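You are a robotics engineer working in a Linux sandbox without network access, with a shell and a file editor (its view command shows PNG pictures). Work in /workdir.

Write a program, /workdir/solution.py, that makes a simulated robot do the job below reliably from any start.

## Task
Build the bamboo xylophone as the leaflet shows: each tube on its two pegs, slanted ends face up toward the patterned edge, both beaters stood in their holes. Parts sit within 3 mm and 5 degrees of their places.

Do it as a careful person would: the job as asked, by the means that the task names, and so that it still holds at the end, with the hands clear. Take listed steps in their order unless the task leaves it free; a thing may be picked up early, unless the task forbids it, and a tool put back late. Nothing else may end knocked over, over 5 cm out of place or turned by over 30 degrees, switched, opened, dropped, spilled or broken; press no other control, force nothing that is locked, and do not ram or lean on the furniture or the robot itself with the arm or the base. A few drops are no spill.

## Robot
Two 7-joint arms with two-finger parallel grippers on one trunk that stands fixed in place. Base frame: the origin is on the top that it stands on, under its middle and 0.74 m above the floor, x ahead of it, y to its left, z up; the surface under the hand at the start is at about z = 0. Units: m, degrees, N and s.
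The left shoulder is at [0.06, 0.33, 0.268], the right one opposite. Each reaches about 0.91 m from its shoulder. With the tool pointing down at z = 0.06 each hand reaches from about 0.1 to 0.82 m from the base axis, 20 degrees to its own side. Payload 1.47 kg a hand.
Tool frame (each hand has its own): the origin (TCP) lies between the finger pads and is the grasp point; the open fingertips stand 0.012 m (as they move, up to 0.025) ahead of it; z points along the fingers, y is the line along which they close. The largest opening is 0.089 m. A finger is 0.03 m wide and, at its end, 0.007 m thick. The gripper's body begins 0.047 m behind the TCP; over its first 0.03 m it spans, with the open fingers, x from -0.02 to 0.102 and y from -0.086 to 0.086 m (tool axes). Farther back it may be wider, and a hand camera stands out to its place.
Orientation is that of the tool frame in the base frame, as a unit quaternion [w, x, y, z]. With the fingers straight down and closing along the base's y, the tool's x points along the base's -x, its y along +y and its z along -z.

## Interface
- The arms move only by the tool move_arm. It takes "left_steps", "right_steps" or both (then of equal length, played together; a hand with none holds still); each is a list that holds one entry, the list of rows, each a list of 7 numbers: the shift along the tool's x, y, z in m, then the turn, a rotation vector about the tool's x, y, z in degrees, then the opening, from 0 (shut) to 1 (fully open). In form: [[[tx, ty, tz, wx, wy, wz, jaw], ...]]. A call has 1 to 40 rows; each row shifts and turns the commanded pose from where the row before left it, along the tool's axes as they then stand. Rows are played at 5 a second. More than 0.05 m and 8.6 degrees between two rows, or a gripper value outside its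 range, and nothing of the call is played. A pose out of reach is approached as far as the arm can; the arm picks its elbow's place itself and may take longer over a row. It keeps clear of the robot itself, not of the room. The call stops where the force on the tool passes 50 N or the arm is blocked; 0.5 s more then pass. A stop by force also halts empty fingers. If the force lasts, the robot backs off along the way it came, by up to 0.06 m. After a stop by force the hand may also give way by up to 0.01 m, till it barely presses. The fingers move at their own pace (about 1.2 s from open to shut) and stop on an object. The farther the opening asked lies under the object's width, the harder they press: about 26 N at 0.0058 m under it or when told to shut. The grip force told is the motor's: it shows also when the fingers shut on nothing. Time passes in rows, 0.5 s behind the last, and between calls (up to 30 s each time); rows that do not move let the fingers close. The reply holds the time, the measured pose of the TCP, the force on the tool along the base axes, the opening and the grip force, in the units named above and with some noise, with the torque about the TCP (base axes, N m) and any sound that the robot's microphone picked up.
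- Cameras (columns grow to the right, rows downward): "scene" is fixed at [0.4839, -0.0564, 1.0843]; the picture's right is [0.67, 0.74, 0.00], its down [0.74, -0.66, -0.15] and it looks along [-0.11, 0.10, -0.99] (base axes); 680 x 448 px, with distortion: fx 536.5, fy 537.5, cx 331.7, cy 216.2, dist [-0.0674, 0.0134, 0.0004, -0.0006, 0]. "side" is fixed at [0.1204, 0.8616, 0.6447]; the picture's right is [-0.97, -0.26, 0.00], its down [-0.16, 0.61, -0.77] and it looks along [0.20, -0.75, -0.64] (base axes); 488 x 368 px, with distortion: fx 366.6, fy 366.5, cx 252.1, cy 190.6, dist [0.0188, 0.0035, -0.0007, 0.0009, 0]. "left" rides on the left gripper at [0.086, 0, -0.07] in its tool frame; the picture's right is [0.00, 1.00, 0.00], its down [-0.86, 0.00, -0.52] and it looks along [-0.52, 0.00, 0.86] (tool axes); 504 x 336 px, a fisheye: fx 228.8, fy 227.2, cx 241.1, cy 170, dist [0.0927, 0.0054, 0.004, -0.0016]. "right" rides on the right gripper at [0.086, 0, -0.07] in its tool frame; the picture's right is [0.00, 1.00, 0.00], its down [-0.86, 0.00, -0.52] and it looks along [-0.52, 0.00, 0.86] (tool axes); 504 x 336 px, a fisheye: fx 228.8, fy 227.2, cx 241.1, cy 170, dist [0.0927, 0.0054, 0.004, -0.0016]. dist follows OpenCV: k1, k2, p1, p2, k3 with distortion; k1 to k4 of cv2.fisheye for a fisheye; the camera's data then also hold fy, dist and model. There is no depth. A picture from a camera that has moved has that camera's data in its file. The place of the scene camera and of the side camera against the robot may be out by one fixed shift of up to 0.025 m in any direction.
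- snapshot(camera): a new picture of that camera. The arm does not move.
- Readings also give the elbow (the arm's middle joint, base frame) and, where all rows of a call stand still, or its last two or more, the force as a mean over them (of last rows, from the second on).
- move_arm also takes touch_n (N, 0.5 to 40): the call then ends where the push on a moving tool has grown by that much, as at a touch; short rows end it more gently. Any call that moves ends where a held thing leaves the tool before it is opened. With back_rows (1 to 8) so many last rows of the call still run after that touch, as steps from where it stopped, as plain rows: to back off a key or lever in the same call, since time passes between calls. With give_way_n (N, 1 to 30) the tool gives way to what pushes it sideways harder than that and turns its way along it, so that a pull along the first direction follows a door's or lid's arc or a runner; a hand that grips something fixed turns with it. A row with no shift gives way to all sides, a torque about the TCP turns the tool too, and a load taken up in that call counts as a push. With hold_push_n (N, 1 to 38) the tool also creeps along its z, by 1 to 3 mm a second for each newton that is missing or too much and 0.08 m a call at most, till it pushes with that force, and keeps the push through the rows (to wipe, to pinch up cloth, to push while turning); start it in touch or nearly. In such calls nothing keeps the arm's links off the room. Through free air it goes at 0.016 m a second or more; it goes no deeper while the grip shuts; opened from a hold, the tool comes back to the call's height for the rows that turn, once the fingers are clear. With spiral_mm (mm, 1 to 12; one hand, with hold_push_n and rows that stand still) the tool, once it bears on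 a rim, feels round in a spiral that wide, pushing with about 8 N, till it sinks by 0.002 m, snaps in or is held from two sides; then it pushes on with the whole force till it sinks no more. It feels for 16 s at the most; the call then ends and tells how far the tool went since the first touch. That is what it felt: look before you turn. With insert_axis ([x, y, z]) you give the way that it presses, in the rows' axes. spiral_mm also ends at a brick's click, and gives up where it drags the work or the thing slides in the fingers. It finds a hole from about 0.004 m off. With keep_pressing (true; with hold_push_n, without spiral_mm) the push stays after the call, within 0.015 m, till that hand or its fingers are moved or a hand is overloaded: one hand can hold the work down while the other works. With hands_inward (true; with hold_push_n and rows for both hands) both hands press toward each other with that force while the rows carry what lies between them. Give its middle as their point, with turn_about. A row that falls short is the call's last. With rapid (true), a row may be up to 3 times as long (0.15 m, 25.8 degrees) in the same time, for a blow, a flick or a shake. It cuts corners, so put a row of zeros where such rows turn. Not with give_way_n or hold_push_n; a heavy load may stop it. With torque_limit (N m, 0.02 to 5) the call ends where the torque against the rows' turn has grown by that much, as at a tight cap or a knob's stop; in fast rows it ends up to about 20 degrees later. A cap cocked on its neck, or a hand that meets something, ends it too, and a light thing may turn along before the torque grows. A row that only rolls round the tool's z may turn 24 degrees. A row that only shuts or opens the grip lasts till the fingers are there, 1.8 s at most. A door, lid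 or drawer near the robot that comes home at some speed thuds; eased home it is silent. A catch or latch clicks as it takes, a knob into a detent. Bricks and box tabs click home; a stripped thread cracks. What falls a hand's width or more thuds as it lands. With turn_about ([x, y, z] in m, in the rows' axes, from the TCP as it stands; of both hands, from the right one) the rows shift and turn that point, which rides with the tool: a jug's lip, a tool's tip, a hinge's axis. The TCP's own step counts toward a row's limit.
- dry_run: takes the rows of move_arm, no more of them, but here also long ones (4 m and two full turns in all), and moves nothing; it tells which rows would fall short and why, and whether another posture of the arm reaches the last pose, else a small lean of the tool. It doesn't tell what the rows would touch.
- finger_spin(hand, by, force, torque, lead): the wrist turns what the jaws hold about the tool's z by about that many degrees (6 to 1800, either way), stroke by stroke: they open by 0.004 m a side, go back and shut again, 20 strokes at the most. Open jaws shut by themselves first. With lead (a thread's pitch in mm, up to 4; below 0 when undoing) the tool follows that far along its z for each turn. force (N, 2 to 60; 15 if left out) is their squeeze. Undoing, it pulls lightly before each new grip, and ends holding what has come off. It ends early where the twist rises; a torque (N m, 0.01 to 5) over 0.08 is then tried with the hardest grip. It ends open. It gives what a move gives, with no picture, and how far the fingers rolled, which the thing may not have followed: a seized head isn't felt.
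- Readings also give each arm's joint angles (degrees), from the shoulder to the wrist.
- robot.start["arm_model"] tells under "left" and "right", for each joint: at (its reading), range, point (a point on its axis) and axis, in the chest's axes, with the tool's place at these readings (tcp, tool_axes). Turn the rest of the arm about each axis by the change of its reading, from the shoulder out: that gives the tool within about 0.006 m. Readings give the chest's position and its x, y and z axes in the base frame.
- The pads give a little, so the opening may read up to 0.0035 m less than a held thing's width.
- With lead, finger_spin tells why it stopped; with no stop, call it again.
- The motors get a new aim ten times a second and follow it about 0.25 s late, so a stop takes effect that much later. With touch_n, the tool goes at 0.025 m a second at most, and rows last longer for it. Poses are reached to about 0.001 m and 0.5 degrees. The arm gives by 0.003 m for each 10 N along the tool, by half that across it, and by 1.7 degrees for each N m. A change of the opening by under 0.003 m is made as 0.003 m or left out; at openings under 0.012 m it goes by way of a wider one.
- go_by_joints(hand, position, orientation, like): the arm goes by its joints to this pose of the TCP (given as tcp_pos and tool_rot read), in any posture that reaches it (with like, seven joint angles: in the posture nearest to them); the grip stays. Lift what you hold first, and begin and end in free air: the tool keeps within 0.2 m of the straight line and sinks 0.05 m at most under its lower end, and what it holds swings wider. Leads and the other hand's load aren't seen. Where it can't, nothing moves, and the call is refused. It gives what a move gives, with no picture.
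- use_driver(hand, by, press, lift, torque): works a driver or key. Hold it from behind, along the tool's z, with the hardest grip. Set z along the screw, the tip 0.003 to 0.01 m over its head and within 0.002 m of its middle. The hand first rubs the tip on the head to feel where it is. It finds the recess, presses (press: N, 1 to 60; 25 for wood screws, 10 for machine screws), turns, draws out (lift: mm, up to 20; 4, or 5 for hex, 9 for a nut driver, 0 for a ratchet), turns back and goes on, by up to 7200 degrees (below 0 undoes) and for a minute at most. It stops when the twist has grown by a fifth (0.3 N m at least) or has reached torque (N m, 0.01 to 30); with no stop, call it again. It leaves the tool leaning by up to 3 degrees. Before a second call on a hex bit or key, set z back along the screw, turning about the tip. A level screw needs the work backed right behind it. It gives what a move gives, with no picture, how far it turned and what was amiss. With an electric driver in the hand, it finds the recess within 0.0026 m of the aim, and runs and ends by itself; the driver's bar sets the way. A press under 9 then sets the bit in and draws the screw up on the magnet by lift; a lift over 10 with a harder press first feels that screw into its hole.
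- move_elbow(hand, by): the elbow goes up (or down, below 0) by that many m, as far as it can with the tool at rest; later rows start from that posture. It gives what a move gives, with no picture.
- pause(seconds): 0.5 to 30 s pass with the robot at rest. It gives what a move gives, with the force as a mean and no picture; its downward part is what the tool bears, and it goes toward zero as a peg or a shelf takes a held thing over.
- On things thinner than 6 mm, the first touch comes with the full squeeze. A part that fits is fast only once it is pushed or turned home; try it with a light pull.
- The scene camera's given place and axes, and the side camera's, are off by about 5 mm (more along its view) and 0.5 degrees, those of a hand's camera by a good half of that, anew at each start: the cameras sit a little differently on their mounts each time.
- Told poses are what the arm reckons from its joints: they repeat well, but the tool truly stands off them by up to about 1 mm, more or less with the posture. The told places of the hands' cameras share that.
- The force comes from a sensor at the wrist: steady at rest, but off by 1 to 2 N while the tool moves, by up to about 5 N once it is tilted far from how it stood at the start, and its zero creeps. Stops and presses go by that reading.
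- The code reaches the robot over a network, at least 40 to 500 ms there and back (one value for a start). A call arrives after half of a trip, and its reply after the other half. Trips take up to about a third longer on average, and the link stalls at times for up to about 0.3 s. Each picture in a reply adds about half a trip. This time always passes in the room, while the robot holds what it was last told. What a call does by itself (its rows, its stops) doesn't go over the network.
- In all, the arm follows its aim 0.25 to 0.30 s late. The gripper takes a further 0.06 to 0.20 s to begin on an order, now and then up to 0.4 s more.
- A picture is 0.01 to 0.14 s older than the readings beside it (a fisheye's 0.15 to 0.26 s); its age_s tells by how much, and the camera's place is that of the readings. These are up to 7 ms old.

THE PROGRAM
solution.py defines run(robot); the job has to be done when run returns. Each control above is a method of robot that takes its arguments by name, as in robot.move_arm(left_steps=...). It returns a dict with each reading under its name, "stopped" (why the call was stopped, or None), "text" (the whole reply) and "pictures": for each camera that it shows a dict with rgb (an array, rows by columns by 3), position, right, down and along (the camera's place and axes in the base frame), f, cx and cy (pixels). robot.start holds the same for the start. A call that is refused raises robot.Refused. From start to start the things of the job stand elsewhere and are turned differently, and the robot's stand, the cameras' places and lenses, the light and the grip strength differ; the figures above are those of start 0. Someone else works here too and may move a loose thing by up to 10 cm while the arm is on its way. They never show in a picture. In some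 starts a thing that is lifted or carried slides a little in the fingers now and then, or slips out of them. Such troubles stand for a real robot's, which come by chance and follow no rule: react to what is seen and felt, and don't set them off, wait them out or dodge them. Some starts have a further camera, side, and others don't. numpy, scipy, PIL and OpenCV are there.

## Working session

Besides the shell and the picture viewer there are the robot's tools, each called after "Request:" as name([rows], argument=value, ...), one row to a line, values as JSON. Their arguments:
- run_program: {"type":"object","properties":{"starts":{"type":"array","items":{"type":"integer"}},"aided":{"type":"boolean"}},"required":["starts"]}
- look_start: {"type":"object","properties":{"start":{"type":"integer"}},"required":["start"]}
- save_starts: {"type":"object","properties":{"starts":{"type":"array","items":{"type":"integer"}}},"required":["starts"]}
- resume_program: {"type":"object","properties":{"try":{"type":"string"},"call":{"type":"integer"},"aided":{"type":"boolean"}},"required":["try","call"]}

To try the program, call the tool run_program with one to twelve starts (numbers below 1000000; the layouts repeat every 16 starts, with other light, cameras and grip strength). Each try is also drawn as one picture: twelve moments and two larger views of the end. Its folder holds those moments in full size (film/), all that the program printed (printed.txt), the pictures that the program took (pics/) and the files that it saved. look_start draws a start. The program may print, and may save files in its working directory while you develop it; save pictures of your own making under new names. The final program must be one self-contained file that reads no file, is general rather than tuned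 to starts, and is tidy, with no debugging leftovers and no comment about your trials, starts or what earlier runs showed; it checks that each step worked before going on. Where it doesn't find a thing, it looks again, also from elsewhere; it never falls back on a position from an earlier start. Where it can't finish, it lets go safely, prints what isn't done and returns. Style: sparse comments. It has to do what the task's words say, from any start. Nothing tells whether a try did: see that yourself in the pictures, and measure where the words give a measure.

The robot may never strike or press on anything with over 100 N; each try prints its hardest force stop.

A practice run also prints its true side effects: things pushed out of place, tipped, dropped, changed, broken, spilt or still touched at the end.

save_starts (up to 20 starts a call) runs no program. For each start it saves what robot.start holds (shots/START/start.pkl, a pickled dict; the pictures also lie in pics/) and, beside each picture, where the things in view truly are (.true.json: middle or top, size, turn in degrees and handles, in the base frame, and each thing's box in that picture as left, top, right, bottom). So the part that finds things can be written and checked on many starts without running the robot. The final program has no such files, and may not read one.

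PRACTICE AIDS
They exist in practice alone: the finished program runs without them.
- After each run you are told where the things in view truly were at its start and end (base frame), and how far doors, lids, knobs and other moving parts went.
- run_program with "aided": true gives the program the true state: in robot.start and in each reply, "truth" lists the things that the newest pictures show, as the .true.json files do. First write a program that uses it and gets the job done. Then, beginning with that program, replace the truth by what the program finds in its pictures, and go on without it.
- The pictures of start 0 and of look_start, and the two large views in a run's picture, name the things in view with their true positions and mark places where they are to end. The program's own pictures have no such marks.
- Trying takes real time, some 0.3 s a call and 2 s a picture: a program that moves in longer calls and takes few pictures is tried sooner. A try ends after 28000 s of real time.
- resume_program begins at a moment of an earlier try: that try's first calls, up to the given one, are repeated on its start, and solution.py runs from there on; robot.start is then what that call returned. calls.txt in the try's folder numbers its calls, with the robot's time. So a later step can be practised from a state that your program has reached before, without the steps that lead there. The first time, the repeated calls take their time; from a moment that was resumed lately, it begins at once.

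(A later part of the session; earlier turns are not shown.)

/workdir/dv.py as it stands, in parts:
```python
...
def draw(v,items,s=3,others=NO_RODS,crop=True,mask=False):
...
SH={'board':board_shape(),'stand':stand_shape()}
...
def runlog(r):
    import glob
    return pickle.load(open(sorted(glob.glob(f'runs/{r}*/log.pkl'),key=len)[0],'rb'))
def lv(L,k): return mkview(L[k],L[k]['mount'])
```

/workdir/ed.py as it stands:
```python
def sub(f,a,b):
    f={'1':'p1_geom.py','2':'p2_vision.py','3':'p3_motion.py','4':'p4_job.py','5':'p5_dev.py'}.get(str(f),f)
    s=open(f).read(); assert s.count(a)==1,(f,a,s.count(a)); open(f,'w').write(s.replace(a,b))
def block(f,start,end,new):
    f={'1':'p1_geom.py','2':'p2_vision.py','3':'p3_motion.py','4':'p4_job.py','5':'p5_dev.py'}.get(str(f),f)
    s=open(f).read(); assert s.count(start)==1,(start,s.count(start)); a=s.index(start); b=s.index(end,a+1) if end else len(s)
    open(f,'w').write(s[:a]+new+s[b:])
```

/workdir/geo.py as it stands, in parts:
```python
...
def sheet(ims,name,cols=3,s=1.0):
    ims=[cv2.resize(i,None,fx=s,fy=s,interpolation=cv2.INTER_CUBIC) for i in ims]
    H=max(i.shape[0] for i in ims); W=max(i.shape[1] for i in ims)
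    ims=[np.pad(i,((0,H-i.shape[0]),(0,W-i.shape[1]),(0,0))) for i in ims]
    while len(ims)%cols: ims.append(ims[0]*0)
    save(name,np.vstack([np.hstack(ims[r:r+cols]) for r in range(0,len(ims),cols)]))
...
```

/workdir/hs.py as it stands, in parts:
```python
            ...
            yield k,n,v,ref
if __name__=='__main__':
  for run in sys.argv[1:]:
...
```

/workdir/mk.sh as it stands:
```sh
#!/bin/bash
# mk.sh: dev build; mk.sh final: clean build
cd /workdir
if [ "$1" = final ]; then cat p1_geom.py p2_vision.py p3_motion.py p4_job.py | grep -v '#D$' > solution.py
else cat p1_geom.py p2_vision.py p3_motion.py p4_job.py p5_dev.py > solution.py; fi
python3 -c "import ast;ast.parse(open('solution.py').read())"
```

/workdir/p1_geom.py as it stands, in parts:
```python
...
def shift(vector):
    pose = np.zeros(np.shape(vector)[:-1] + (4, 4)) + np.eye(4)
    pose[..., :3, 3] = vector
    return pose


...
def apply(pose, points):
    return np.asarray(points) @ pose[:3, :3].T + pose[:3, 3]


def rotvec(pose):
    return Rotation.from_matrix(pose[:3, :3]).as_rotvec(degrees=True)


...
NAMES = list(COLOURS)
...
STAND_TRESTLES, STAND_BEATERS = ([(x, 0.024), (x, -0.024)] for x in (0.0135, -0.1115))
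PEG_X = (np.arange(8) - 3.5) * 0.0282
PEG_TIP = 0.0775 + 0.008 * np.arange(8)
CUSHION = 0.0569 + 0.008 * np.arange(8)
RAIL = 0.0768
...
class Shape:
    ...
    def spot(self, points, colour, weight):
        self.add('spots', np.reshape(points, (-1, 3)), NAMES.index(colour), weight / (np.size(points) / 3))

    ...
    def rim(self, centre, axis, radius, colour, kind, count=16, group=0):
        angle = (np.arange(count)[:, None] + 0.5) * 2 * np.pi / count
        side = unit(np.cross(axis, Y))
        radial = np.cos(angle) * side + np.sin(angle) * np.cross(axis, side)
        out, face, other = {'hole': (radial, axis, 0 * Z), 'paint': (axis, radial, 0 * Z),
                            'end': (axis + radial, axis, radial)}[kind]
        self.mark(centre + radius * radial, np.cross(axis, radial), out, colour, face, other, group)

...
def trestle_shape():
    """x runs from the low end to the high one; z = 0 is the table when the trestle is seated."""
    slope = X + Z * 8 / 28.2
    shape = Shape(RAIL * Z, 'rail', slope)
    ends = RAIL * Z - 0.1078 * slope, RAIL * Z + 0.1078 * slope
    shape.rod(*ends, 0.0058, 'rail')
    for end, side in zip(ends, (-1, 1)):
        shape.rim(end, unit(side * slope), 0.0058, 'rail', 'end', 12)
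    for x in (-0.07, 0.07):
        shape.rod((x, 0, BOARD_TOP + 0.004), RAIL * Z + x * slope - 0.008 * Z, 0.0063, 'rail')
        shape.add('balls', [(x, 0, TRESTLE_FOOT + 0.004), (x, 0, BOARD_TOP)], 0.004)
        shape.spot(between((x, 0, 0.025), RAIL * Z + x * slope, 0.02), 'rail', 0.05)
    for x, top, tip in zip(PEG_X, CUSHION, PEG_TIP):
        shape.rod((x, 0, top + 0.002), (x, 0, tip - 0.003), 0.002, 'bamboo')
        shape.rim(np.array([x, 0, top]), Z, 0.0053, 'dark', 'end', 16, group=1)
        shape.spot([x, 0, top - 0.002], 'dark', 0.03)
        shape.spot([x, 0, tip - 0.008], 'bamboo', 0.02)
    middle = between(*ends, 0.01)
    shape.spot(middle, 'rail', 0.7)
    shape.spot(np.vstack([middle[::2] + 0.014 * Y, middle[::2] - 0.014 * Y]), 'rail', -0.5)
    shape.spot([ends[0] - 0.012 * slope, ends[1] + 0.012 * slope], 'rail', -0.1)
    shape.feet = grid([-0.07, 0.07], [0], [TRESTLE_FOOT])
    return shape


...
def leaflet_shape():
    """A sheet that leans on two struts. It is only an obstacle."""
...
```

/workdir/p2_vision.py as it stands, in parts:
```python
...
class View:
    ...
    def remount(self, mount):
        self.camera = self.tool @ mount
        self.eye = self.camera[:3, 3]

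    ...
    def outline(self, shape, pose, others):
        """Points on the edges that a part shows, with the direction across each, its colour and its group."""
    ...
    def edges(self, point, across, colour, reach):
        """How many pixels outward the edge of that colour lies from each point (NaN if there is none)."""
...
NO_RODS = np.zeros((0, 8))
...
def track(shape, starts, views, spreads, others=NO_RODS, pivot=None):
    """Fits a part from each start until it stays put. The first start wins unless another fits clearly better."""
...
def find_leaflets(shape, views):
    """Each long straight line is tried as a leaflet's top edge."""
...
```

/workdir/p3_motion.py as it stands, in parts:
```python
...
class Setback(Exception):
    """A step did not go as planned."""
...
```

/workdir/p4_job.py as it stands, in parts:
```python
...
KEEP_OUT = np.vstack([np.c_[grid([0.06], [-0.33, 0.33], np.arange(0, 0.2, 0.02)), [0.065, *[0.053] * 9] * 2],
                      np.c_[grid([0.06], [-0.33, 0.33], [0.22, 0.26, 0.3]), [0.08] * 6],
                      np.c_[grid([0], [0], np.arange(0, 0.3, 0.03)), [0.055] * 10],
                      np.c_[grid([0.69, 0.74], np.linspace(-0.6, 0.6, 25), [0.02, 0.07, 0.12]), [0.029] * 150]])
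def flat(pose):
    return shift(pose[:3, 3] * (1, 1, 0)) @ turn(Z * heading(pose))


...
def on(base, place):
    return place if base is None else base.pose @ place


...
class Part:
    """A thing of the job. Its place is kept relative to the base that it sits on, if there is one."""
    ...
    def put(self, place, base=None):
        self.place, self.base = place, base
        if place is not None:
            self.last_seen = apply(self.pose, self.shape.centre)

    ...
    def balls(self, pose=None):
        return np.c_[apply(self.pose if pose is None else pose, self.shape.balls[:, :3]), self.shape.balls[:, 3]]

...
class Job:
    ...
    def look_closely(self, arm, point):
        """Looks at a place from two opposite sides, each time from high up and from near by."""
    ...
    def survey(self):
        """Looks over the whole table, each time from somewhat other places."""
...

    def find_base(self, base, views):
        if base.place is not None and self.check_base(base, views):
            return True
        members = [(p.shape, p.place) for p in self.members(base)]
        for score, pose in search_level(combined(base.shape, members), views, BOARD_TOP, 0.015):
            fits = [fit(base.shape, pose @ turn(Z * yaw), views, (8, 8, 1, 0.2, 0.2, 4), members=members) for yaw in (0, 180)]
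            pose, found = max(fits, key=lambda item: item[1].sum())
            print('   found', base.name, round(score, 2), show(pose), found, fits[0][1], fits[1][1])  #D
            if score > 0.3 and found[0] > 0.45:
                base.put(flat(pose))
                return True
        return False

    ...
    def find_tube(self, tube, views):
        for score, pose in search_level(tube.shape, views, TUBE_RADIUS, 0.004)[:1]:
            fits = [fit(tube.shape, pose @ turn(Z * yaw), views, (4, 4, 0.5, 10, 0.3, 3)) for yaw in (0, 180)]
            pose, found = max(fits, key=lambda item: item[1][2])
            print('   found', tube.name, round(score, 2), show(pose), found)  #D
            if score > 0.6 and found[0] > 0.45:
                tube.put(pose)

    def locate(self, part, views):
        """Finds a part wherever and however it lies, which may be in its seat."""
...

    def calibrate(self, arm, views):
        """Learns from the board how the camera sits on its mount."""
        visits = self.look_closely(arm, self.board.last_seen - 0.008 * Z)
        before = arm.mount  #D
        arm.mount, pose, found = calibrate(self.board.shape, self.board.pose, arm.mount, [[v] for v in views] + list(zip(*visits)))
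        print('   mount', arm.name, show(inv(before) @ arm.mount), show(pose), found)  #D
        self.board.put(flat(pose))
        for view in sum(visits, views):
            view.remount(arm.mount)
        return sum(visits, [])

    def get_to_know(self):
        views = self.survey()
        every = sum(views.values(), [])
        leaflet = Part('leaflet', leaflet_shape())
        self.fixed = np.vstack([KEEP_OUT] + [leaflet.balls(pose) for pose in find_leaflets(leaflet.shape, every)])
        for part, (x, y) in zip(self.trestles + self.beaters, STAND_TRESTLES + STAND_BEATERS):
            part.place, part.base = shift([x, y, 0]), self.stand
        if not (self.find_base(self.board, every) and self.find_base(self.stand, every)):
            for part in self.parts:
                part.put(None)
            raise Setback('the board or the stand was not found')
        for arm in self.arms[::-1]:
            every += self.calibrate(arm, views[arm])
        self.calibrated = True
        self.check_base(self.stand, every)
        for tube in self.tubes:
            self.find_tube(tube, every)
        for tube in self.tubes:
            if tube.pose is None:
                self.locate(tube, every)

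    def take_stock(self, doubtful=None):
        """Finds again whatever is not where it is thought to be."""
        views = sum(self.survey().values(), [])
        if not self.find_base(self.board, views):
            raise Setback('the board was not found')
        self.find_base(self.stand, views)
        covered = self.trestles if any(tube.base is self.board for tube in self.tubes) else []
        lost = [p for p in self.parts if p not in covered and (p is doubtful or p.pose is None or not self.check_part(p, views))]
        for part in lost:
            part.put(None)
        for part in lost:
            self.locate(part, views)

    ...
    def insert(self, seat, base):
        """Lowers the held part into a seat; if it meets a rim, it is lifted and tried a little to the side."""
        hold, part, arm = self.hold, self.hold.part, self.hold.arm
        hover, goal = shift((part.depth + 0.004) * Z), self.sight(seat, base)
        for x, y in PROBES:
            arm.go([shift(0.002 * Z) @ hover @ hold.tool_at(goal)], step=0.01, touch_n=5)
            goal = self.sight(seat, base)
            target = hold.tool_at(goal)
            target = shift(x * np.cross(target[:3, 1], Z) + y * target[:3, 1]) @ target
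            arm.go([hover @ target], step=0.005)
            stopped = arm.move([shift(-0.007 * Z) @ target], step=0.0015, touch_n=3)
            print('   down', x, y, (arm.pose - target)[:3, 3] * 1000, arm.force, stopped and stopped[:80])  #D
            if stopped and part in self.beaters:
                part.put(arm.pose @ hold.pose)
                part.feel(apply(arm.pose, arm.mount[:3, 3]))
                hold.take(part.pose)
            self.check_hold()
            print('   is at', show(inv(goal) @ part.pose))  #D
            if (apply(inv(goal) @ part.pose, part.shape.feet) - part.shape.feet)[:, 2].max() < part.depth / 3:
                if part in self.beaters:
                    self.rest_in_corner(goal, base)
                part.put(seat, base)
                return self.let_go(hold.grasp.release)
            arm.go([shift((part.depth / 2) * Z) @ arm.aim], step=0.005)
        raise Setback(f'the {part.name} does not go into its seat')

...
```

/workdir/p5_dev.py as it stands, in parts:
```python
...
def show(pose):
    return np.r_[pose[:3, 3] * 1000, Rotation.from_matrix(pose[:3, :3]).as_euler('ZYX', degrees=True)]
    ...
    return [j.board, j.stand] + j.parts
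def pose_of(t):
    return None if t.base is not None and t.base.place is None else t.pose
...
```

```bash
cd /workdir && cat > hv.py <<'E'
# hv.py run scale cols pic:name ... : held part as fitted in that picture
from dv import *
import sys
L=runlog(sys.argv[1]); s=float(sys.argv[2]); ims=[]
for a in sys.argv[4:]:
    a=a.split(':'); k=int(a[0]); v=lv(L,k); H=L[k+1]['holding'] if L[k+1]['holding'] is not None else L[k]['holding']
    n=[n for n in SH if a[1] in n][0]
    im=draw(v,[(SH[n],v.tool@H)],s=s,crop=True); cv2.putText(im,str(k),(5,20),0,0.7,(0,255,255),2); ims.append(im)
sheet(ims,'o',cols=int(sys.argv[3]))
E
python3 hv.py 024_start13 3 4 18:trestle 26:trestle 29:trestle 30:trestle
```

```text
(no output)
```

View /workdir/v/o.png

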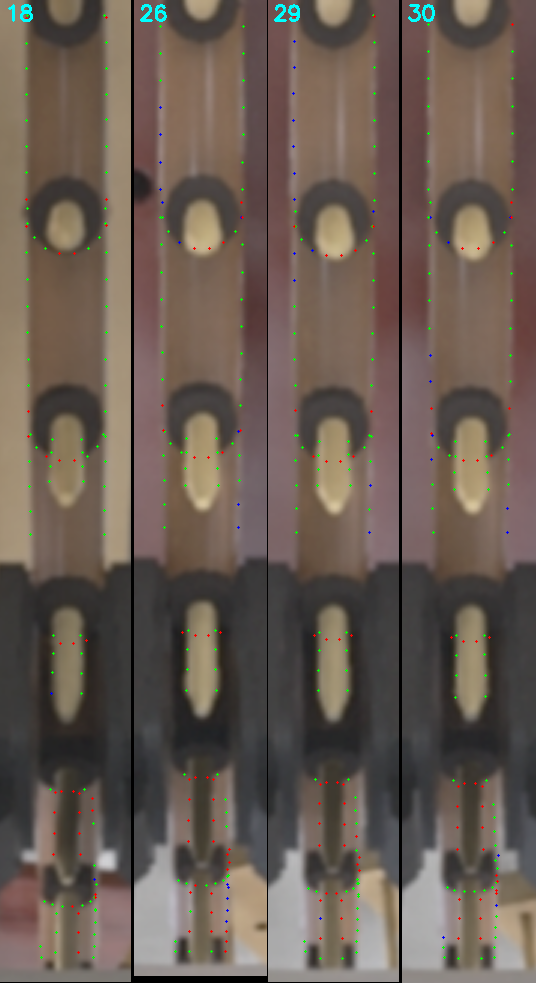

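```bash
cd /workdir && cat > e31.py <<'E'
from dv import *
import sys
from itertools import product
def cases(r):
    L=runlog(r); out=[]; cur=[]
    for k in range(len(L)-1):
        H=L[k]['holding']
        if H is None:
            if cur: out.append(cur); cur=[]
            continue
        T=shift(L[k]['pose'][L[k]['name']][0]); T[:3,:3]=L[k]['pose'][L[k]['name']][1]
        if abs((T@H)[2,2])>0.9 and abs(H[0,0])>0.8 and norm(apply(H,RAIL*Z))<0.035: cur.append((lv(L,k),H,k))
    return out
def variant(kind):
    s=trestle_shape()
    if 'tips' in kind:
        for x,tip in zip(PEG_X,PEG_TIP): s.rim(np.array([x,0,tip-TIPD]),Z,TIPR,'bamboo','end',12,group=2)
    if 'base' in kind:
        for x,top in zip(PEG_X,CUSHION): s.rim(np.array([x,0,top-0.003]),-Z,0.0053,'dark','end',16,group=1)
    return s
TIPD,TIPR=0.0008,0.0008
old_measure=measure
def flat_measure(view, shape, pose, others, reach, pivot):
    point, across, colour, group = view.outline(shape, pose, others)
    offset, pixel = view.edges(point, across, colour, reach)
    n=pose[:3,1]
    across=np.where((group==0)[:,None]&(abs(across@n)>0.9)[:,None],np.outer(across@n,n),across)
    local, across = apply(inv(pivot), point), across @ pivot[:3, :3]
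    slopes = np.c_[across, np.radians(np.cross(local, across))] / pixel[:, None]
    return offset, slopes, np.eye(len(NAMES))[colour], group
if __name__=='__main__':
  C=[(r,c) for r in sys.argv[1:] for c in cases(r)]
  for kind in ('plain','flat','tips','flat tips'):
    measure=flat_measure if 'flat' in kind else old_measure
    s=variant(kind); print(kind)
    for r,c in C:
        H0=c[0][1]; pivot=shift(RAIL*Z); res=[]
        for v,H,k in c:
            pose,found=track(s,[v.tool@H],[v],(1.5,0.7,1.5,1.5,2,1),NO_RODS,pivot)
            d=inv(v.tool@H0)@pose; res.append(np.r_[(apply(d,s.feet).mean(0)-s.feet.mean(0))*1000,rotvec(d)[1],found])
        res=np.array(res); print('  ',r,len(c),'first',res[0,:4],'mean',res[1:,:4].mean(0),'sd',res[1:,:4].std(0),res[:,4:].mean(0))
E
python3 e31.py 024_start13 024_start12 024_start16 012_start10 012_start11
```

```text
plain
   024_start13 4 first [-0.13  0.22  0.28  0.03] mean [-0.81  0.59  0.73  0.27] sd [0.35 0.15 0.14 0.24] [0.68 0.51 0.  ]
   024_start13 18 first [-0.06 -0.55 -0.16 -0.16] mean [-3.23  0.53 -1.85  2.29] sd [1.31 0.32 0.59 0.69] [0.62 0.49 0.  ]
   024_start12 4 first [ 0.08  0.58  0.06 -0.26] mean [ 0.02  0.88  0.31 -0.22] sd [0.12 0.44 0.08 0.08] [0.69 0.62 0.  ]
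   024_start12 4 first [ 0.39  0.48  0.41 -0.02] mean [ 0.26 -0.03  0.69 -0.  ] sd [0.09 0.15 0.08 0.13] [0.69 0.59 0.  ]
   024_start16 4 first [ 0.21  0.13 -0.07 -0.27] mean [-5.2  -0.49 -1.71  3.9 ] sd [0.05 0.08 0.02 0.06] [0.68 0.52 0.  ]
   024_start16 4 first [-0.73 -1.13 -0.09  0.12] mean [-0.95 -1.2   0.23  0.26] sd [0.17 0.08 0.1  0.07] [0.66 0.55 0.  ]
   012_start10 4 first [ 0.06  0.24 -0.29 -0.08] mean [ 0.41 -0.24 -0.12 -0.45] sd [0.21 0.05 0.13 0.09] [0.71 0.63 0.  ]
   012_start10 4 first [ 0.34  0.4   0.06 -0.04] mean [ 0.14 -0.13  0.36  0.01] sd [0.1  0.04 0.02 0.09] [0.72 0.6  0.  ]
   012_start11 4 first [-0.3  -1.13  0.16 -0.06] mean [-0.51 -1.24  0.45 -0.05] sd [0.14 0.13 0.09 0.11] [0.68 0.55 0.  ]
   012_start11 4 first [-0.49 -1.03  0.7  -0.32] mean [-0.62  0.08  0.76 -0.2 ] sd [0.08 0.56 0.06 0.07] [0.63 0.56 0.  ]
flat
   024_start13 4 first [-0.13  0.22  0.28  0.03] mean [-0.81  0.59  0.73  0.27] sd [0.35 0.15 0.14 0.24] [0.68 0.51 0.  ]
   024_start13 18 first [-0.06 -0.55 -0.16 -0.16] mean [-3.23  0.53 -1.85  2.29] sd [1.31 0.32 0.59 0.69] [0.62 0.49 0.  ]
   024_start12 4 first [ 0.08  0.58  0.06 -0.26] mean [ 0.02  0.88  0.31 -0.22] sd [0.12 0.44 0.08 0.08] [0.69 0.62 0.  ]
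   024_start12 4 first [ 0.39  0.48  0.41 -0.02] mean [ 0.26 -0.03  0.69 -0.  ] sd [0.09 0.15 0.08 0.13] [0.69 0.59 0.  ]
   024_start16 4 first [ 0.21  0.13 -0.07 -0.27] mean [-5.2  -0.49 -1.71  3.9 ] sd [0.05 0.08 0.02 0.06] [0.68 0.52 0.  ]
   024_start16 4 first [-0.73 -1.13 -0.09  0.12] mean [-0.95 -1.2   0.23  0.26] sd [0.17 0.08 0.1  0.07] [0.66 0.55 0.  ]
   012_start10 4 first [ 0.06  0.24 -0.29 -0.08] mean [ 0.41 -0.24 -0.12 -0.45] sd [0.21 0.05 0.13 0.09] [0.71 0.63 0.  ]
   012_start10 4 first [ 0.34  0.4   0.06 -0.04] mean [ 0.14 -0.13  0.36  0.01] sd [0.1  0.04 0.02 0.09] [0.72 0.6  0.  ]
   012_start11 4 first [-0.3  -1.13  0.16 -0.06] mean [-0.51 -1.24  0.45 -0.05] sd [0.14 0.13 0.09 0.11] [0.68 0.55 0.  ]
   012_start11 4 first [-0.49 -1.03  0.7  -0.32] mean [-0.62  0.08  0.76 -0.2 ] sd [0.08 0.56 0.06 0.07] [0.63 0.56 0.  ]
tips
   024_start13 4 first [ 0.42  0.26  0.1  -0.23] mean [ 0.4   0.47  0.42 -0.3 ] sd [0.06 0.09 0.05 0.06] [0.66 0.57 0.76]
   024_start13 18 first [ 0.09 -0.36 -0.03 -0.23] mean [-2.01  0.28 -2.32  1.87] sd [0.3  0.22 0.11 0.21] [0.61 0.52 0.72]
   024_start12 4 first [-0.28  0.47  0.45 -0.  ] mean [-0.05  0.77  0.57 -0.16] sd [0.12 0.4  0.03 0.07] [0.69 0.61 0.74]
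   024_start12 4 first [0.05 0.36 0.68 0.17] mean [-0.23  0.21  0.92  0.21] sd [0.06 0.31 0.04 0.05] [0.68 0.56 0.75]
   024_start16 4 first [ 0.38  0.15  0.1  -0.27] mean [-4.78 -0.31 -1.96  3.86] sd [0.07 0.12 0.08 0.05] [0.68 0.54 0.66]
   024_start16 4 first [-0.32 -1.38 -0.06  0.04] mean [-0.45 -1.21  0.06  0.08] sd [0.07 0.03 0.04 0.05] [0.66 0.57 0.63]
   012_start10 4 first [-0.04  0.1  -0.04 -0.02] mean [ 0.12 -0.15  0.   -0.11] sd [0.14 0.05 0.03 0.1 ] [0.72 0.62 0.74]
   012_start10 4 first [0.31 0.26 0.26 0.04] mean [ 0.31 -0.06  0.15  0.04] sd [0.09 0.07 0.04 0.03] [0.72 0.57 0.71]
   012_start11 4 first [-0.51 -0.96  0.36  0.12] mean [-0.83 -1.17  0.71  0.14] sd [0.05 0.14 0.05 0.07] [0.68 0.52 0.67]
   012_start11 4 first [-0.71 -0.63  0.78 -0.12] mean [-0.78  0.2   1.06  0.02] sd [0.05 0.31 0.05 0.03] [0.64 0.56 0.61]
flat tips
   024_start13 4 first [ 0.42  0.26  0.1  -0.23] mean [ 0.4   0.47  0.42 -0.3 ] sd [0.06 0.09 0.05 0.06] [0.66 0.57 0.76]
   024_start13 18 first [ 0.09 -0.36 -0.03 -0.23] mean [-2.01  0.28 -2.32  1.87] sd [0.3  0.22 0.11 0.21] [0.61 0.52 0.72]
   024_start12 4 first [-0.28  0.47  0.45 -0.  ] mean [-0.05  0.77  0.57 -0.16] sd [0.12 0.4  0.03 0.07] [0.69 0.61 0.74]
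   024_start12 4 first [0.05 0.36 0.68 0.17] mean [-0.23  0.21  0.92  0.21] sd [0.06 0.31 0.04 0.05] [0.68 0.56 0.75]
   024_start16 4 first [ 0.38  0.15  0.1  -0.27] mean [-4.78 -0.31 -1.96  3.86] sd [0.07 0.12 0.08 0.05] [0.68 0.54 0.66]
   024_start16 4 first [-0.32 -1.38 -0.06  0.04] mean [-0.45 -1.21  0.06  0.08] sd [0.07 0.03 0.04 0.05] [0.66 0.57 0.63]
   012_start10 4 first [-0.04  0.1  -0.04 -0.02] mean [ 0.12 -0.15  0.   -0.11] sd [0.14 0.05 0.03 0.1 ] [0.72 0.62 0.74]
   012_start10 4 first [0.31 0.26 0.26 0.04] mean [ 0.31 -0.06  0.15  0.04] sd [0.09 0.07 0.04 0.03] [0.72 0.57 0.71]
   012_start11 4 first [-0.51 -0.96  0.36  0.12] mean [-0.83 -1.17  0.71  0.14] sd [0.05 0.14 0.05 0.07] [0.68 0.52 0.67]
   012_start11 4 first [-0.71 -0.63  0.78 -0.12] mean [-0.78  0.2   1.06  0.02] sd [0.05 0.31 0.05 0.03] [0.64 0.56 0.61]
```

```bash
cd /workdir && sed -i "s/    measure=flat_measure/    import dv; dv.measure=flat_measure/; s/for kind in ('plain','flat','tips','flat tips')/for kind in ('flat tips','tips base')/" e31.py && python3 e31.py 024_start13 024_start12 024_start16 012_start10 012_start11
```

```text
flat tips
   024_start13 4 first [ 0.47  0.26  0.1  -0.24] mean [ 0.81  0.41  0.36 -0.51] sd [0.04 0.1  0.05 0.03] [0.66 0.56 0.79]
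   024_start13 18 first [ 0.06 -0.46 -0.04 -0.21] mean [-1.75  0.29 -2.38  1.74] sd [0.34 0.21 0.1  0.23] [0.6  0.51 0.72]
   024_start12 4 first [-0.29  0.49  0.46 -0.01] mean [-0.26  0.74  0.62 -0.06] sd [0.14 0.35 0.11 0.04] [0.71 0.61 0.75]
   024_start12 4 first [-0.05  0.38  0.7   0.22] mean [ 0.21  0.17  0.78 -0.01] sd [0.06 0.26 0.05 0.04] [0.68 0.6  0.7 ]
   024_start16 4 first [ 0.39  0.15  0.09 -0.27] mean [-4.51 -0.33 -2.04  3.73] sd [0.06 0.13 0.11 0.01] [0.68 0.55 0.65]
   024_start16 4 first [-0.31 -1.37 -0.05  0.03] mean [-0.2  -1.23 -0.04 -0.04] sd [0.05 0.03 0.09 0.03] [0.66 0.57 0.66]
   012_start10 4 first [-0.04  0.1  -0.04 -0.01] mean [ 0.25 -0.12 -0.03 -0.17] sd [0.12 0.06 0.03 0.1 ] [0.72 0.61 0.74]
   012_start10 4 first [0.29 0.26 0.25 0.05] mean [ 0.61 -0.07  0.1  -0.12] sd [0.04 0.07 0.03 0.03] [0.72 0.59 0.7 ]
   012_start11 4 first [-0.55 -0.99  0.39  0.14] mean [-0.78 -1.23  0.7   0.11] sd [0.11 0.14 0.06 0.11] [0.68 0.53 0.65]
   012_start11 4 first [-0.76 -0.63  0.79 -0.09] mean [-0.7   0.25  1.07 -0.04] sd [0.06 0.28 0.03 0.03] [0.63 0.56 0.62]
tips base
   024_start13 4 first [-0.08  0.28  0.12  0.03] mean [ 0.08  0.45  0.48 -0.18] sd [0.06 0.07 0.04 0.05] [0.66 0.6  0.7 ]
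   024_start13 18 first [-0.51 -0.56 -0.1   0.11] mean [-3.25  0.3  -3.42  2.82] sd [0.15 0.27 0.1  0.11] [0.62 0.57 0.55]
   024_start12 4 first [-0.49  0.61  0.49  0.09] mean [-0.43  0.81  0.57  0.04] sd [0.09 0.35 0.03 0.05] [0.7  0.56 0.72]
   024_start12 4 first [-0.2   0.35  0.75  0.24] mean [-0.09  0.22  0.85  0.13] sd [0.05 0.26 0.   0.05] [0.69 0.59 0.73]
   024_start16 4 first [-0.29  0.09  0.26  0.01] mean [-5.7  -0.32 -3.    4.62] sd [0.09 0.19 0.09 0.06] [0.7  0.54 0.6 ]
   024_start16 4 first [-0.69 -1.36 -0.04  0.21] mean [-0.56 -1.19 -0.07  0.16] sd [0.06 0.02 0.07 0.05] [0.67 0.57 0.63]
   012_start10 4 first [-0.31  0.16 -0.07  0.13] mean [-0.08 -0.12  0.01 -0.02] sd [0.13 0.03 0.04 0.11] [0.72 0.58 0.74]
   012_start10 4 first [0.09 0.25 0.32 0.12] mean [-0.38 -0.   -0.11  0.5 ] sd [0.04 0.13 0.07 0.01] [0.73 0.55 0.81]
   012_start11 4 first [-1.24 -0.93  0.47  0.4 ] mean [-0.88 -1.2   0.67  0.16] sd [0.09 0.14 0.02 0.09] [0.69 0.54 0.66]
   012_start11 4 first [-1.35 -0.62 -0.48  0.7 ] mean [-0.76  0.07  0.97  0.01] sd [0.03 0.18 0.03 0.02] [0.63 0.55 0.61]
```

```bash
cd /workdir && python3 - <<'E'
from ed import *
sub(1,"""        shape.spot([x, 0, top - 0.002], 'dark', 0.03)
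""","""        shape.rim(np.array([x, 0, tip - 0.0008]), Z, 0.0008, 'bamboo', 'end', 12, group=2)
        shape.spot([x, 0, top - 0.002], 'dark', 0.03)
""")
sub(4,"[:, 2].max() < part.depth / 3:","[:, 2].max() < 0.006:")
sub(4,"""    def find_base(self, base, views):
""","""    def find_base(self, base, views, least=0.45):
""")
sub(4,"if score > 0.3 and found[0] > 0.45:\n                base.put","if score > 0.3 and found[0] > least:\n                base.put")
block(4,"    def calibrate(self, arm, views):","    def take_stock(self",'''    def calibrate(self, arm, views):
        """Learns from the board how the camera sits on its mount."""
        visits = self.look_closely(arm, self.board.last_seen - 0.008 * Z)
        mount, pose, found = calibrate(self.board.shape, self.board.pose, arm.mount, [[v] for v in views] + list(zip(*visits)))
        print('   mount', arm.name, show(inv(arm.mount) @ mount), show(pose), found)  #D
        if found < 0.6 or not all(visits):
            raise Setback(f'the {arm.name} camera could not be calibrated')
        arm.mount = mount
        self.board.put(flat(pose))
        for view in sum(visits, views):
            view.remount(mount)
        return sum(visits, [])

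    def get_to_know(self):
        views = self.survey()
        every = sum(views.values(), [])
        leaflet = Part('leaflet', leaflet_shape())
        self.fixed = np.vstack([KEEP_OUT] + [leaflet.balls(pose) for pose in find_leaflets(leaflet.shape, every)])
        for part, (x, y) in zip(self.trestles + self.beaters, STAND_TRESTLES + STAND_BEATERS):
            part.place, part.base = shift([x, y, 0]), self.stand
        for base in (self.stand, self.board):
            if not self.find_base(base, every, least=0.2):
                raise Setback(f'the {base.name} was not found')
        for arm in self.arms[::-1]:
            every += self.calibrate(arm, views[arm])
        if not self.find_base(self.stand, every):
            raise Setback('the stand was not found')
        self.calibrated = True
        for tube in self.tubes:
            self.find_tube(tube, every)
        for tube in self.tubes:
            if tube.pose is None:
                self.locate(tube, every)

''')
sub(4,"""    return place if base is None else base.pose @ place
""","""    return place if base is None else None if base.pose is None else base.pose @ place
""")
E
./mk.sh; sed -i "s/^def pose_of(t):/def pose_of(t):\n    return t.pose\ndef _old(t):/" /dev/null
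```

```text
sed: couldn't edit /dev/null: not a regular file
```

Request:
run_program(starts=[15,13,17,18,19,20])

```text
start 15: the program ran to its end; ended at 1342 s after 739 calls; force stops 0; side effects: none; picture: runs/025_start15/film.png
truly, at the start (base frame, m): xylophone board middle [0.298, 0.049, 0.009], turned -2.0 degrees; trestle middle [0.364, -0.325, 0.07], turned -92.0 degrees; beater middle [0.37, -0.201, 0.063], turned -92.0 degrees; trestle middle [0.412, -0.327, 0.07], turned -92.0 degrees; beater middle [0.418, -0.202, 0.063], turned -92.0 degrees; pink banded bamboo tube middle [0.327, 0.356, 0.009], turned -73.0 degrees; purple banded bamboo tube middle [0.195, -0.244, 0.009], turned 178.0 degrees; blue banded bamboo tube middle [0.318, 0.236, 0.009], turned -86.0 degrees; teal banded bamboo tube middle [0.338, 0.48, 0.009], turned 12.0 degrees; green banded bamboo tube middle [0.356, -0.123, 0.009], turned 73.0 degrees; yellow banded bamboo tube middle [0.362, 0.188, 0.009], turned -86.0 degrees; orange banded bamboo tube middle [0.41, 0.444, 0.009], turned -1.0 degrees; red banded bamboo tube middle [0.284, 0.287, 0.009], turned -90.0 degrees; trestle stand middle [0.389, -0.313, 0.009], turned -92.0 degrees; lantern leaflet middle [0.551, -0.38, 0.133], turned 90.0 degrees; xylophone leaflet middle [0.566, 0.371, 0.133], turned -91.0 degrees
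truly, at the end (base frame, m): xylophone board middle [0.298, 0.05, 0.009], turned -2.0 degrees; trestle middle [0.301, 0.089, 0.07], turned 5.0 degrees; beater middle [0.171, 0.077, 0.063], turned -46.0 degrees; trestle middle [0.298, 0.01, 0.07], turned -9.0 degrees; beater middle [0.169, 0.026, 0.063], turned -47.0 degrees; pink banded bamboo tube middle [0.2, 0.053, 0.066], turned -3.0 degrees; purple banded bamboo tube middle [0.227, 0.052, 0.074], turned -2.0 degrees; blue banded bamboo tube middle [0.255, 0.051, 0.082], turned -2.0 degrees; teal banded bamboo tube middle [0.284, 0.051, 0.09], turned -2.0 degrees; green banded bamboo tube middle [0.311, 0.049, 0.098], turned -2.0 degrees; yellow banded bamboo tube middle [0.34, 0.049, 0.106], turned -2.0 degrees; orange banded bamboo tube middle [0.368, 0.047, 0.114], turned -2.0 degrees; red banded bamboo tube middle [0.396, 0.047, 0.122], turned -2.0 degrees
the beater 2 leans
the beater 2 does not go into its seat; looking again
the beater 2 leans
The xylophone is built.
cpu 89 pics 164

start 13: the program ran to its end; ended at 1006 s after 561 calls; force stops 0; side effects: none; picture: runs/025_start13/film.png
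truly, at the start (base frame, m): xylophone board middle [0.382, 0.105, 0.009], turned -96.0 degrees; trestle middle [0.341, -0.251, 0.07], turned -78.0 degrees; beater middle [0.317, -0.129, 0.063], turned -78.0 degrees; trestle middle [0.388, -0.241, 0.07], turned -78.0 degrees; beater middle [0.364, -0.119, 0.063], turned -78.0 degrees; pink banded bamboo tube middle [0.253, 0.431, 0.009], turned -85.0 degrees; purple banded bamboo tube middle [0.183, 0.151, 0.009], turned 51.0 degrees; blue banded bamboo tube middle [0.33, 0.329, 0.009], turned -90.0 degrees; teal banded bamboo tube middle [0.331, 0.602, 0.009], turned -85.0 degrees; green banded bamboo tube middle [0.208, -0.141, 0.009], turned 2.0 degrees; yellow banded bamboo tube middle [0.309, 0.293, 0.009], turned -90.0 degrees; orange banded bamboo tube middle [0.299, 0.503, 0.009], turned -83.0 degrees; red banded bamboo tube middle [0.318, 0.373, 0.009], turned -95.0 degrees; xylophone leaflet middle [0.559, 0.48, 0.133], turned -90.0 degrees; trestle stand middle [0.362, -0.233, 0.009], turned -78.0 degrees; lantern leaflet middle [0.551, -0.28, 0.133], turned 90.0 degrees
truly, at the end (base frame, m): xylophone board middle [0.382, 0.105, 0.009], turned -96.0 degrees; trestle middle [0.343, 0.109, 0.07], turned -103.0 degrees; beater middle [0.421, 0.229, 0.063], turned -51.0 degrees; trestle middle [0.422, 0.1, 0.07], turned -89.0 degrees; beater middle [0.372, 0.235, 0.063], turned -51.0 degrees; pink banded bamboo tube middle [0.394, 0.204, 0.066], turned -96.0 degrees; purple banded bamboo tube middle [0.391, 0.175, 0.074], turned -97.0 degrees; blue banded bamboo tube middle [0.387, 0.148, 0.082], turned -96.0 degrees; teal banded bamboo tube middle [0.385, 0.12, 0.09], turned -96.0 degrees; green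 banded bamboo tube middle [0.381, 0.092, 0.098], turned -97.0 degrees; yellow banded bamboo tube middle [0.378, 0.064, 0.106], turned -96.0 degrees; orange banded bamboo tube middle [0.376, 0.037, 0.114], turned -96.0 degrees; red banded bamboo tube middle [0.373, 0.008, 0.122], turned -96.0 degrees
the purple tube does not lie as it did; looking again
The xylophone is built.
cpu 72 pics 122

start 17: the program ran to its end; ended at 699 s after 503 calls; force stops 0; side effects: none; picture: runs/025_start17/film.png
truly, at the start (base frame, m): xylophone board middle [0.294, 0.071, 0.009], turned -168.0 degrees; trestle middle [0.333, -0.25, 0.07], turned -91.0 degrees; beater middle [0.337, -0.125, 0.063], turned -91.0 degrees; trestle middle [0.381, -0.251, 0.07], turned -91.0 degrees; beater middle [0.385, -0.126, 0.063], turned -91.0 degrees; pink banded bamboo tube middle [0.224, 0.576, 0.009], turned -109.0 degrees; purple banded bamboo tube middle [0.202, -0.208, 0.009], turned 152.0 degrees; blue banded bamboo tube middle [0.257, 0.286, 0.009], turned -96.0 degrees; teal banded bamboo tube middle [0.29, 0.483, 0.009], turned -91.0 degrees; green banded bamboo tube middle [0.074, -0.149, 0.009], turned 131.0 degrees; yellow banded bamboo tube middle [0.292, 0.222, 0.009], turned -85.0 degrees; orange banded bamboo tube middle [0.273, 0.403, 0.009], turned -99.0 degrees; red banded bamboo tube middle [0.295, 0.336, 0.009], turned -95.0 degrees; lantern leaflet middle [0.551, -0.33, 0.133], turned 90.0 degrees; trestle stand middle [0.357, -0.237, 0.009], turned -91.0 degrees; grooved post middle [0.715, 0.225, 0.073], turned 90.0 degrees
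truly, at the end (base frame, m): xylophone board middle [0.294, 0.071, 0.009], turned -168.0 degrees; trestle middle [0.285, 0.109, 0.07], turned -174.0 degrees; beater middle [0.413, 0.123, 0.063], turned -77.0 degrees; trestle middle [0.302, 0.032, 0.07], turned -161.0 degrees; beater middle [0.424, 0.074, 0.063], turned -78.0 degrees; pink banded bamboo tube middle [0.39, 0.092, 0.066], turned -168.0 degrees; purple banded bamboo tube middle [0.363, 0.086, 0.074], turned -168.0 degrees; blue banded bamboo tube middle [0.336, 0.079, 0.082], turned -168.0 degrees; teal banded bamboo tube middle [0.309, 0.074, 0.09], turned -168.0 degrees; green banded bamboo tube middle [0.282, 0.068, 0.098], turned -168.0 degrees; yellow banded bamboo tube middle [0.254, 0.063, 0.106], turned -168.0 degrees; orange banded bamboo tube middle [0.227, 0.056, 0.114], turned -168.0 degrees; red banded bamboo tube middle [0.2, 0.049, 0.122], turned -168.0 degrees
The xylophone is built.
cpu 64 pics 108

start 18: the simulator could not run this start; take another

start 19: the program ran to its end; ended at 784 s after 550 calls; force stops 0; side effects: none; picture: runs/025_start19/film.png
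truly, at the start (base frame, m): xylophone board middle [0.257, 0.079, 0.009], turned 164.0 degrees; trestle middle [0.329, -0.235, 0.07], turned -88.0 degrees; beater middle [0.326, -0.111, 0.063], turned -88.0 degrees; trestle middle [0.377, -0.234, 0.07], turned -88.0 degrees; beater middle [0.374, -0.109, 0.063], turned -88.0 degrees; pink banded bamboo tube middle [0.387, 0.403, 0.009], turned -75.0 degrees; purple banded bamboo tube middle [0.102, -0.178, 0.009], turned 27.0 degrees; blue banded bamboo tube middle [0.517, 0.078, 0.009], turned -124.0 degrees; teal banded bamboo tube middle [0.203, 0.577, 0.009], turned 109.0 degrees; green banded bamboo tube middle [0.275, -0.21, 0.009], turned 177.0 degrees; yellow banded bamboo tube middle [0.338, 0.311, 0.009], turned -111.0 degrees; orange banded bamboo tube middle [0.269, 0.459, 0.009], turned -90.0 degrees; red banded bamboo tube middle [0.246, 0.509, 0.009], turned -92.0 degrees; trestle stand middle [0.352, -0.221, 0.009], turned -88.0 degrees; lantern leaflet middle [0.551, -0.28, 0.133], turned 90.0 degrees; grooved post middle [0.715, 0.275, 0.073], turned 90.0 degrees
truly, at the end (base frame, m): xylophone board middle [0.258, 0.079, 0.009], turned 164.0 degrees; trestle middle [0.267, 0.117, 0.07], turned 158.0 degrees; beater middle [0.374, 0.021, 0.063], turned -60.0 degrees; trestle middle [0.246, 0.04, 0.07], turned 171.0 degrees; beater middle [0.387, 0.069, 0.063], turned -61.0 degrees; pink banded bamboo tube middle [0.353, 0.052, 0.066], turned 164.0 degrees; purple banded bamboo tube middle [0.326, 0.059, 0.074], turned 164.0 degrees; blue banded bamboo tube middle [0.299, 0.066, 0.082], turned 164.0 degrees; teal banded bamboo tube middle [0.272, 0.074, 0.09], turned 164.0 degrees;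 green banded bamboo tube middle [0.245, 0.081, 0.098], turned 164.0 degrees; yellow banded bamboo tube middle [0.218, 0.089, 0.106], turned 164.0 degrees; orange banded bamboo tube middle [0.191, 0.097, 0.114], turned 164.0 degrees; red banded bamboo tube middle [0.164, 0.105, 0.122], turned 164.0 degrees
the beater 2 leans
The xylophone is built.
cpu 68 pics 119

start 20: the program ran to its end; ended at 964 s after 631 calls; force stops 0; side effects: none; picture: runs/025_start20/film.png
truly, at the start (base frame, m): xylophone board middle [0.439, -0.217, 0.009], turned -21.0 degrees; trestle middle [0.345, -0.519, 0.07], turned -90.0 degrees; beater middle [0.346, -0.394, 0.063], turned -90.0 degrees; trestle middle [0.393, -0.519, 0.07], turned -90.0 degrees; beater middle [0.394, -0.394, 0.063], turned -90.0 degrees; pink banded bamboo tube middle [0.314, 0.089, 0.009], turned -96.0 degrees; purple banded bamboo tube middle [0.114, -0.481, 0.009], turned 107.0 degrees; blue banded bamboo tube middle [0.169, -0.171, 0.009], turned -81.0 degrees; teal banded bamboo tube middle [0.132, 0.115, 0.009], turned 77.0 degrees; green banded bamboo tube middle [0.201, -0.62, 0.009], turned -162.0 degrees; yellow banded bamboo tube middle [0.139, -0.09, 0.009], turned 69.0 degrees; orange banded bamboo tube middle [0.232, 0.315, 0.009], turned 123.0 degrees; red banded bamboo tube middle [0.194, 0.018, 0.009], turned 97.0 degrees; lantern leaflet middle [0.551, -0.58, 0.133], turned 90.0 degrees; trestle stand middle [0.369, -0.505, 0.009], turned -90.0 degrees; xylophone leaflet middle [0.556, 0.161, 0.133], turned -88.0 degrees
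truly, at the end (base frame, m): xylophone board middle [0.439, -0.217, 0.009], turned -21.0 degrees; trestle middle [0.455, -0.18, 0.07], turned -14.0 degrees; beater middle [0.329, -0.149, 0.063], turned -19.0 degrees; trestle middle [0.427, -0.255, 0.07], turned -28.0 degrees; beater middle [0.311, -0.196, 0.063], turned -66.0 degrees; pink banded bamboo tube middle [0.349, -0.182, 0.066], turned -21.0 degrees; purple banded bamboo tube middle [0.374, -0.192, 0.074], turned -22.0 degrees; blue banded bamboo tube middle [0.401, -0.202, 0.082], turned -22.0 degrees; teal banded bamboo tube middle [0.427, -0.212, 0.09], turned -21.0 degrees; green banded bamboo tube middle [0.453, -0.222, 0.098], turned -21.0 degrees; yellow banded bamboo tube middle [0.478, -0.232, 0.106], turned -21.0 degrees; orange banded bamboo tube middle [0.505, -0.242, 0.114], turned -21.0 degrees; red banded bamboo tube middle [0.531, -0.252, 0.122], turned -21.0 degrees
the beater 2 leans
the beater 2 leans
The xylophone is built.
cpu 68 pics 133
```

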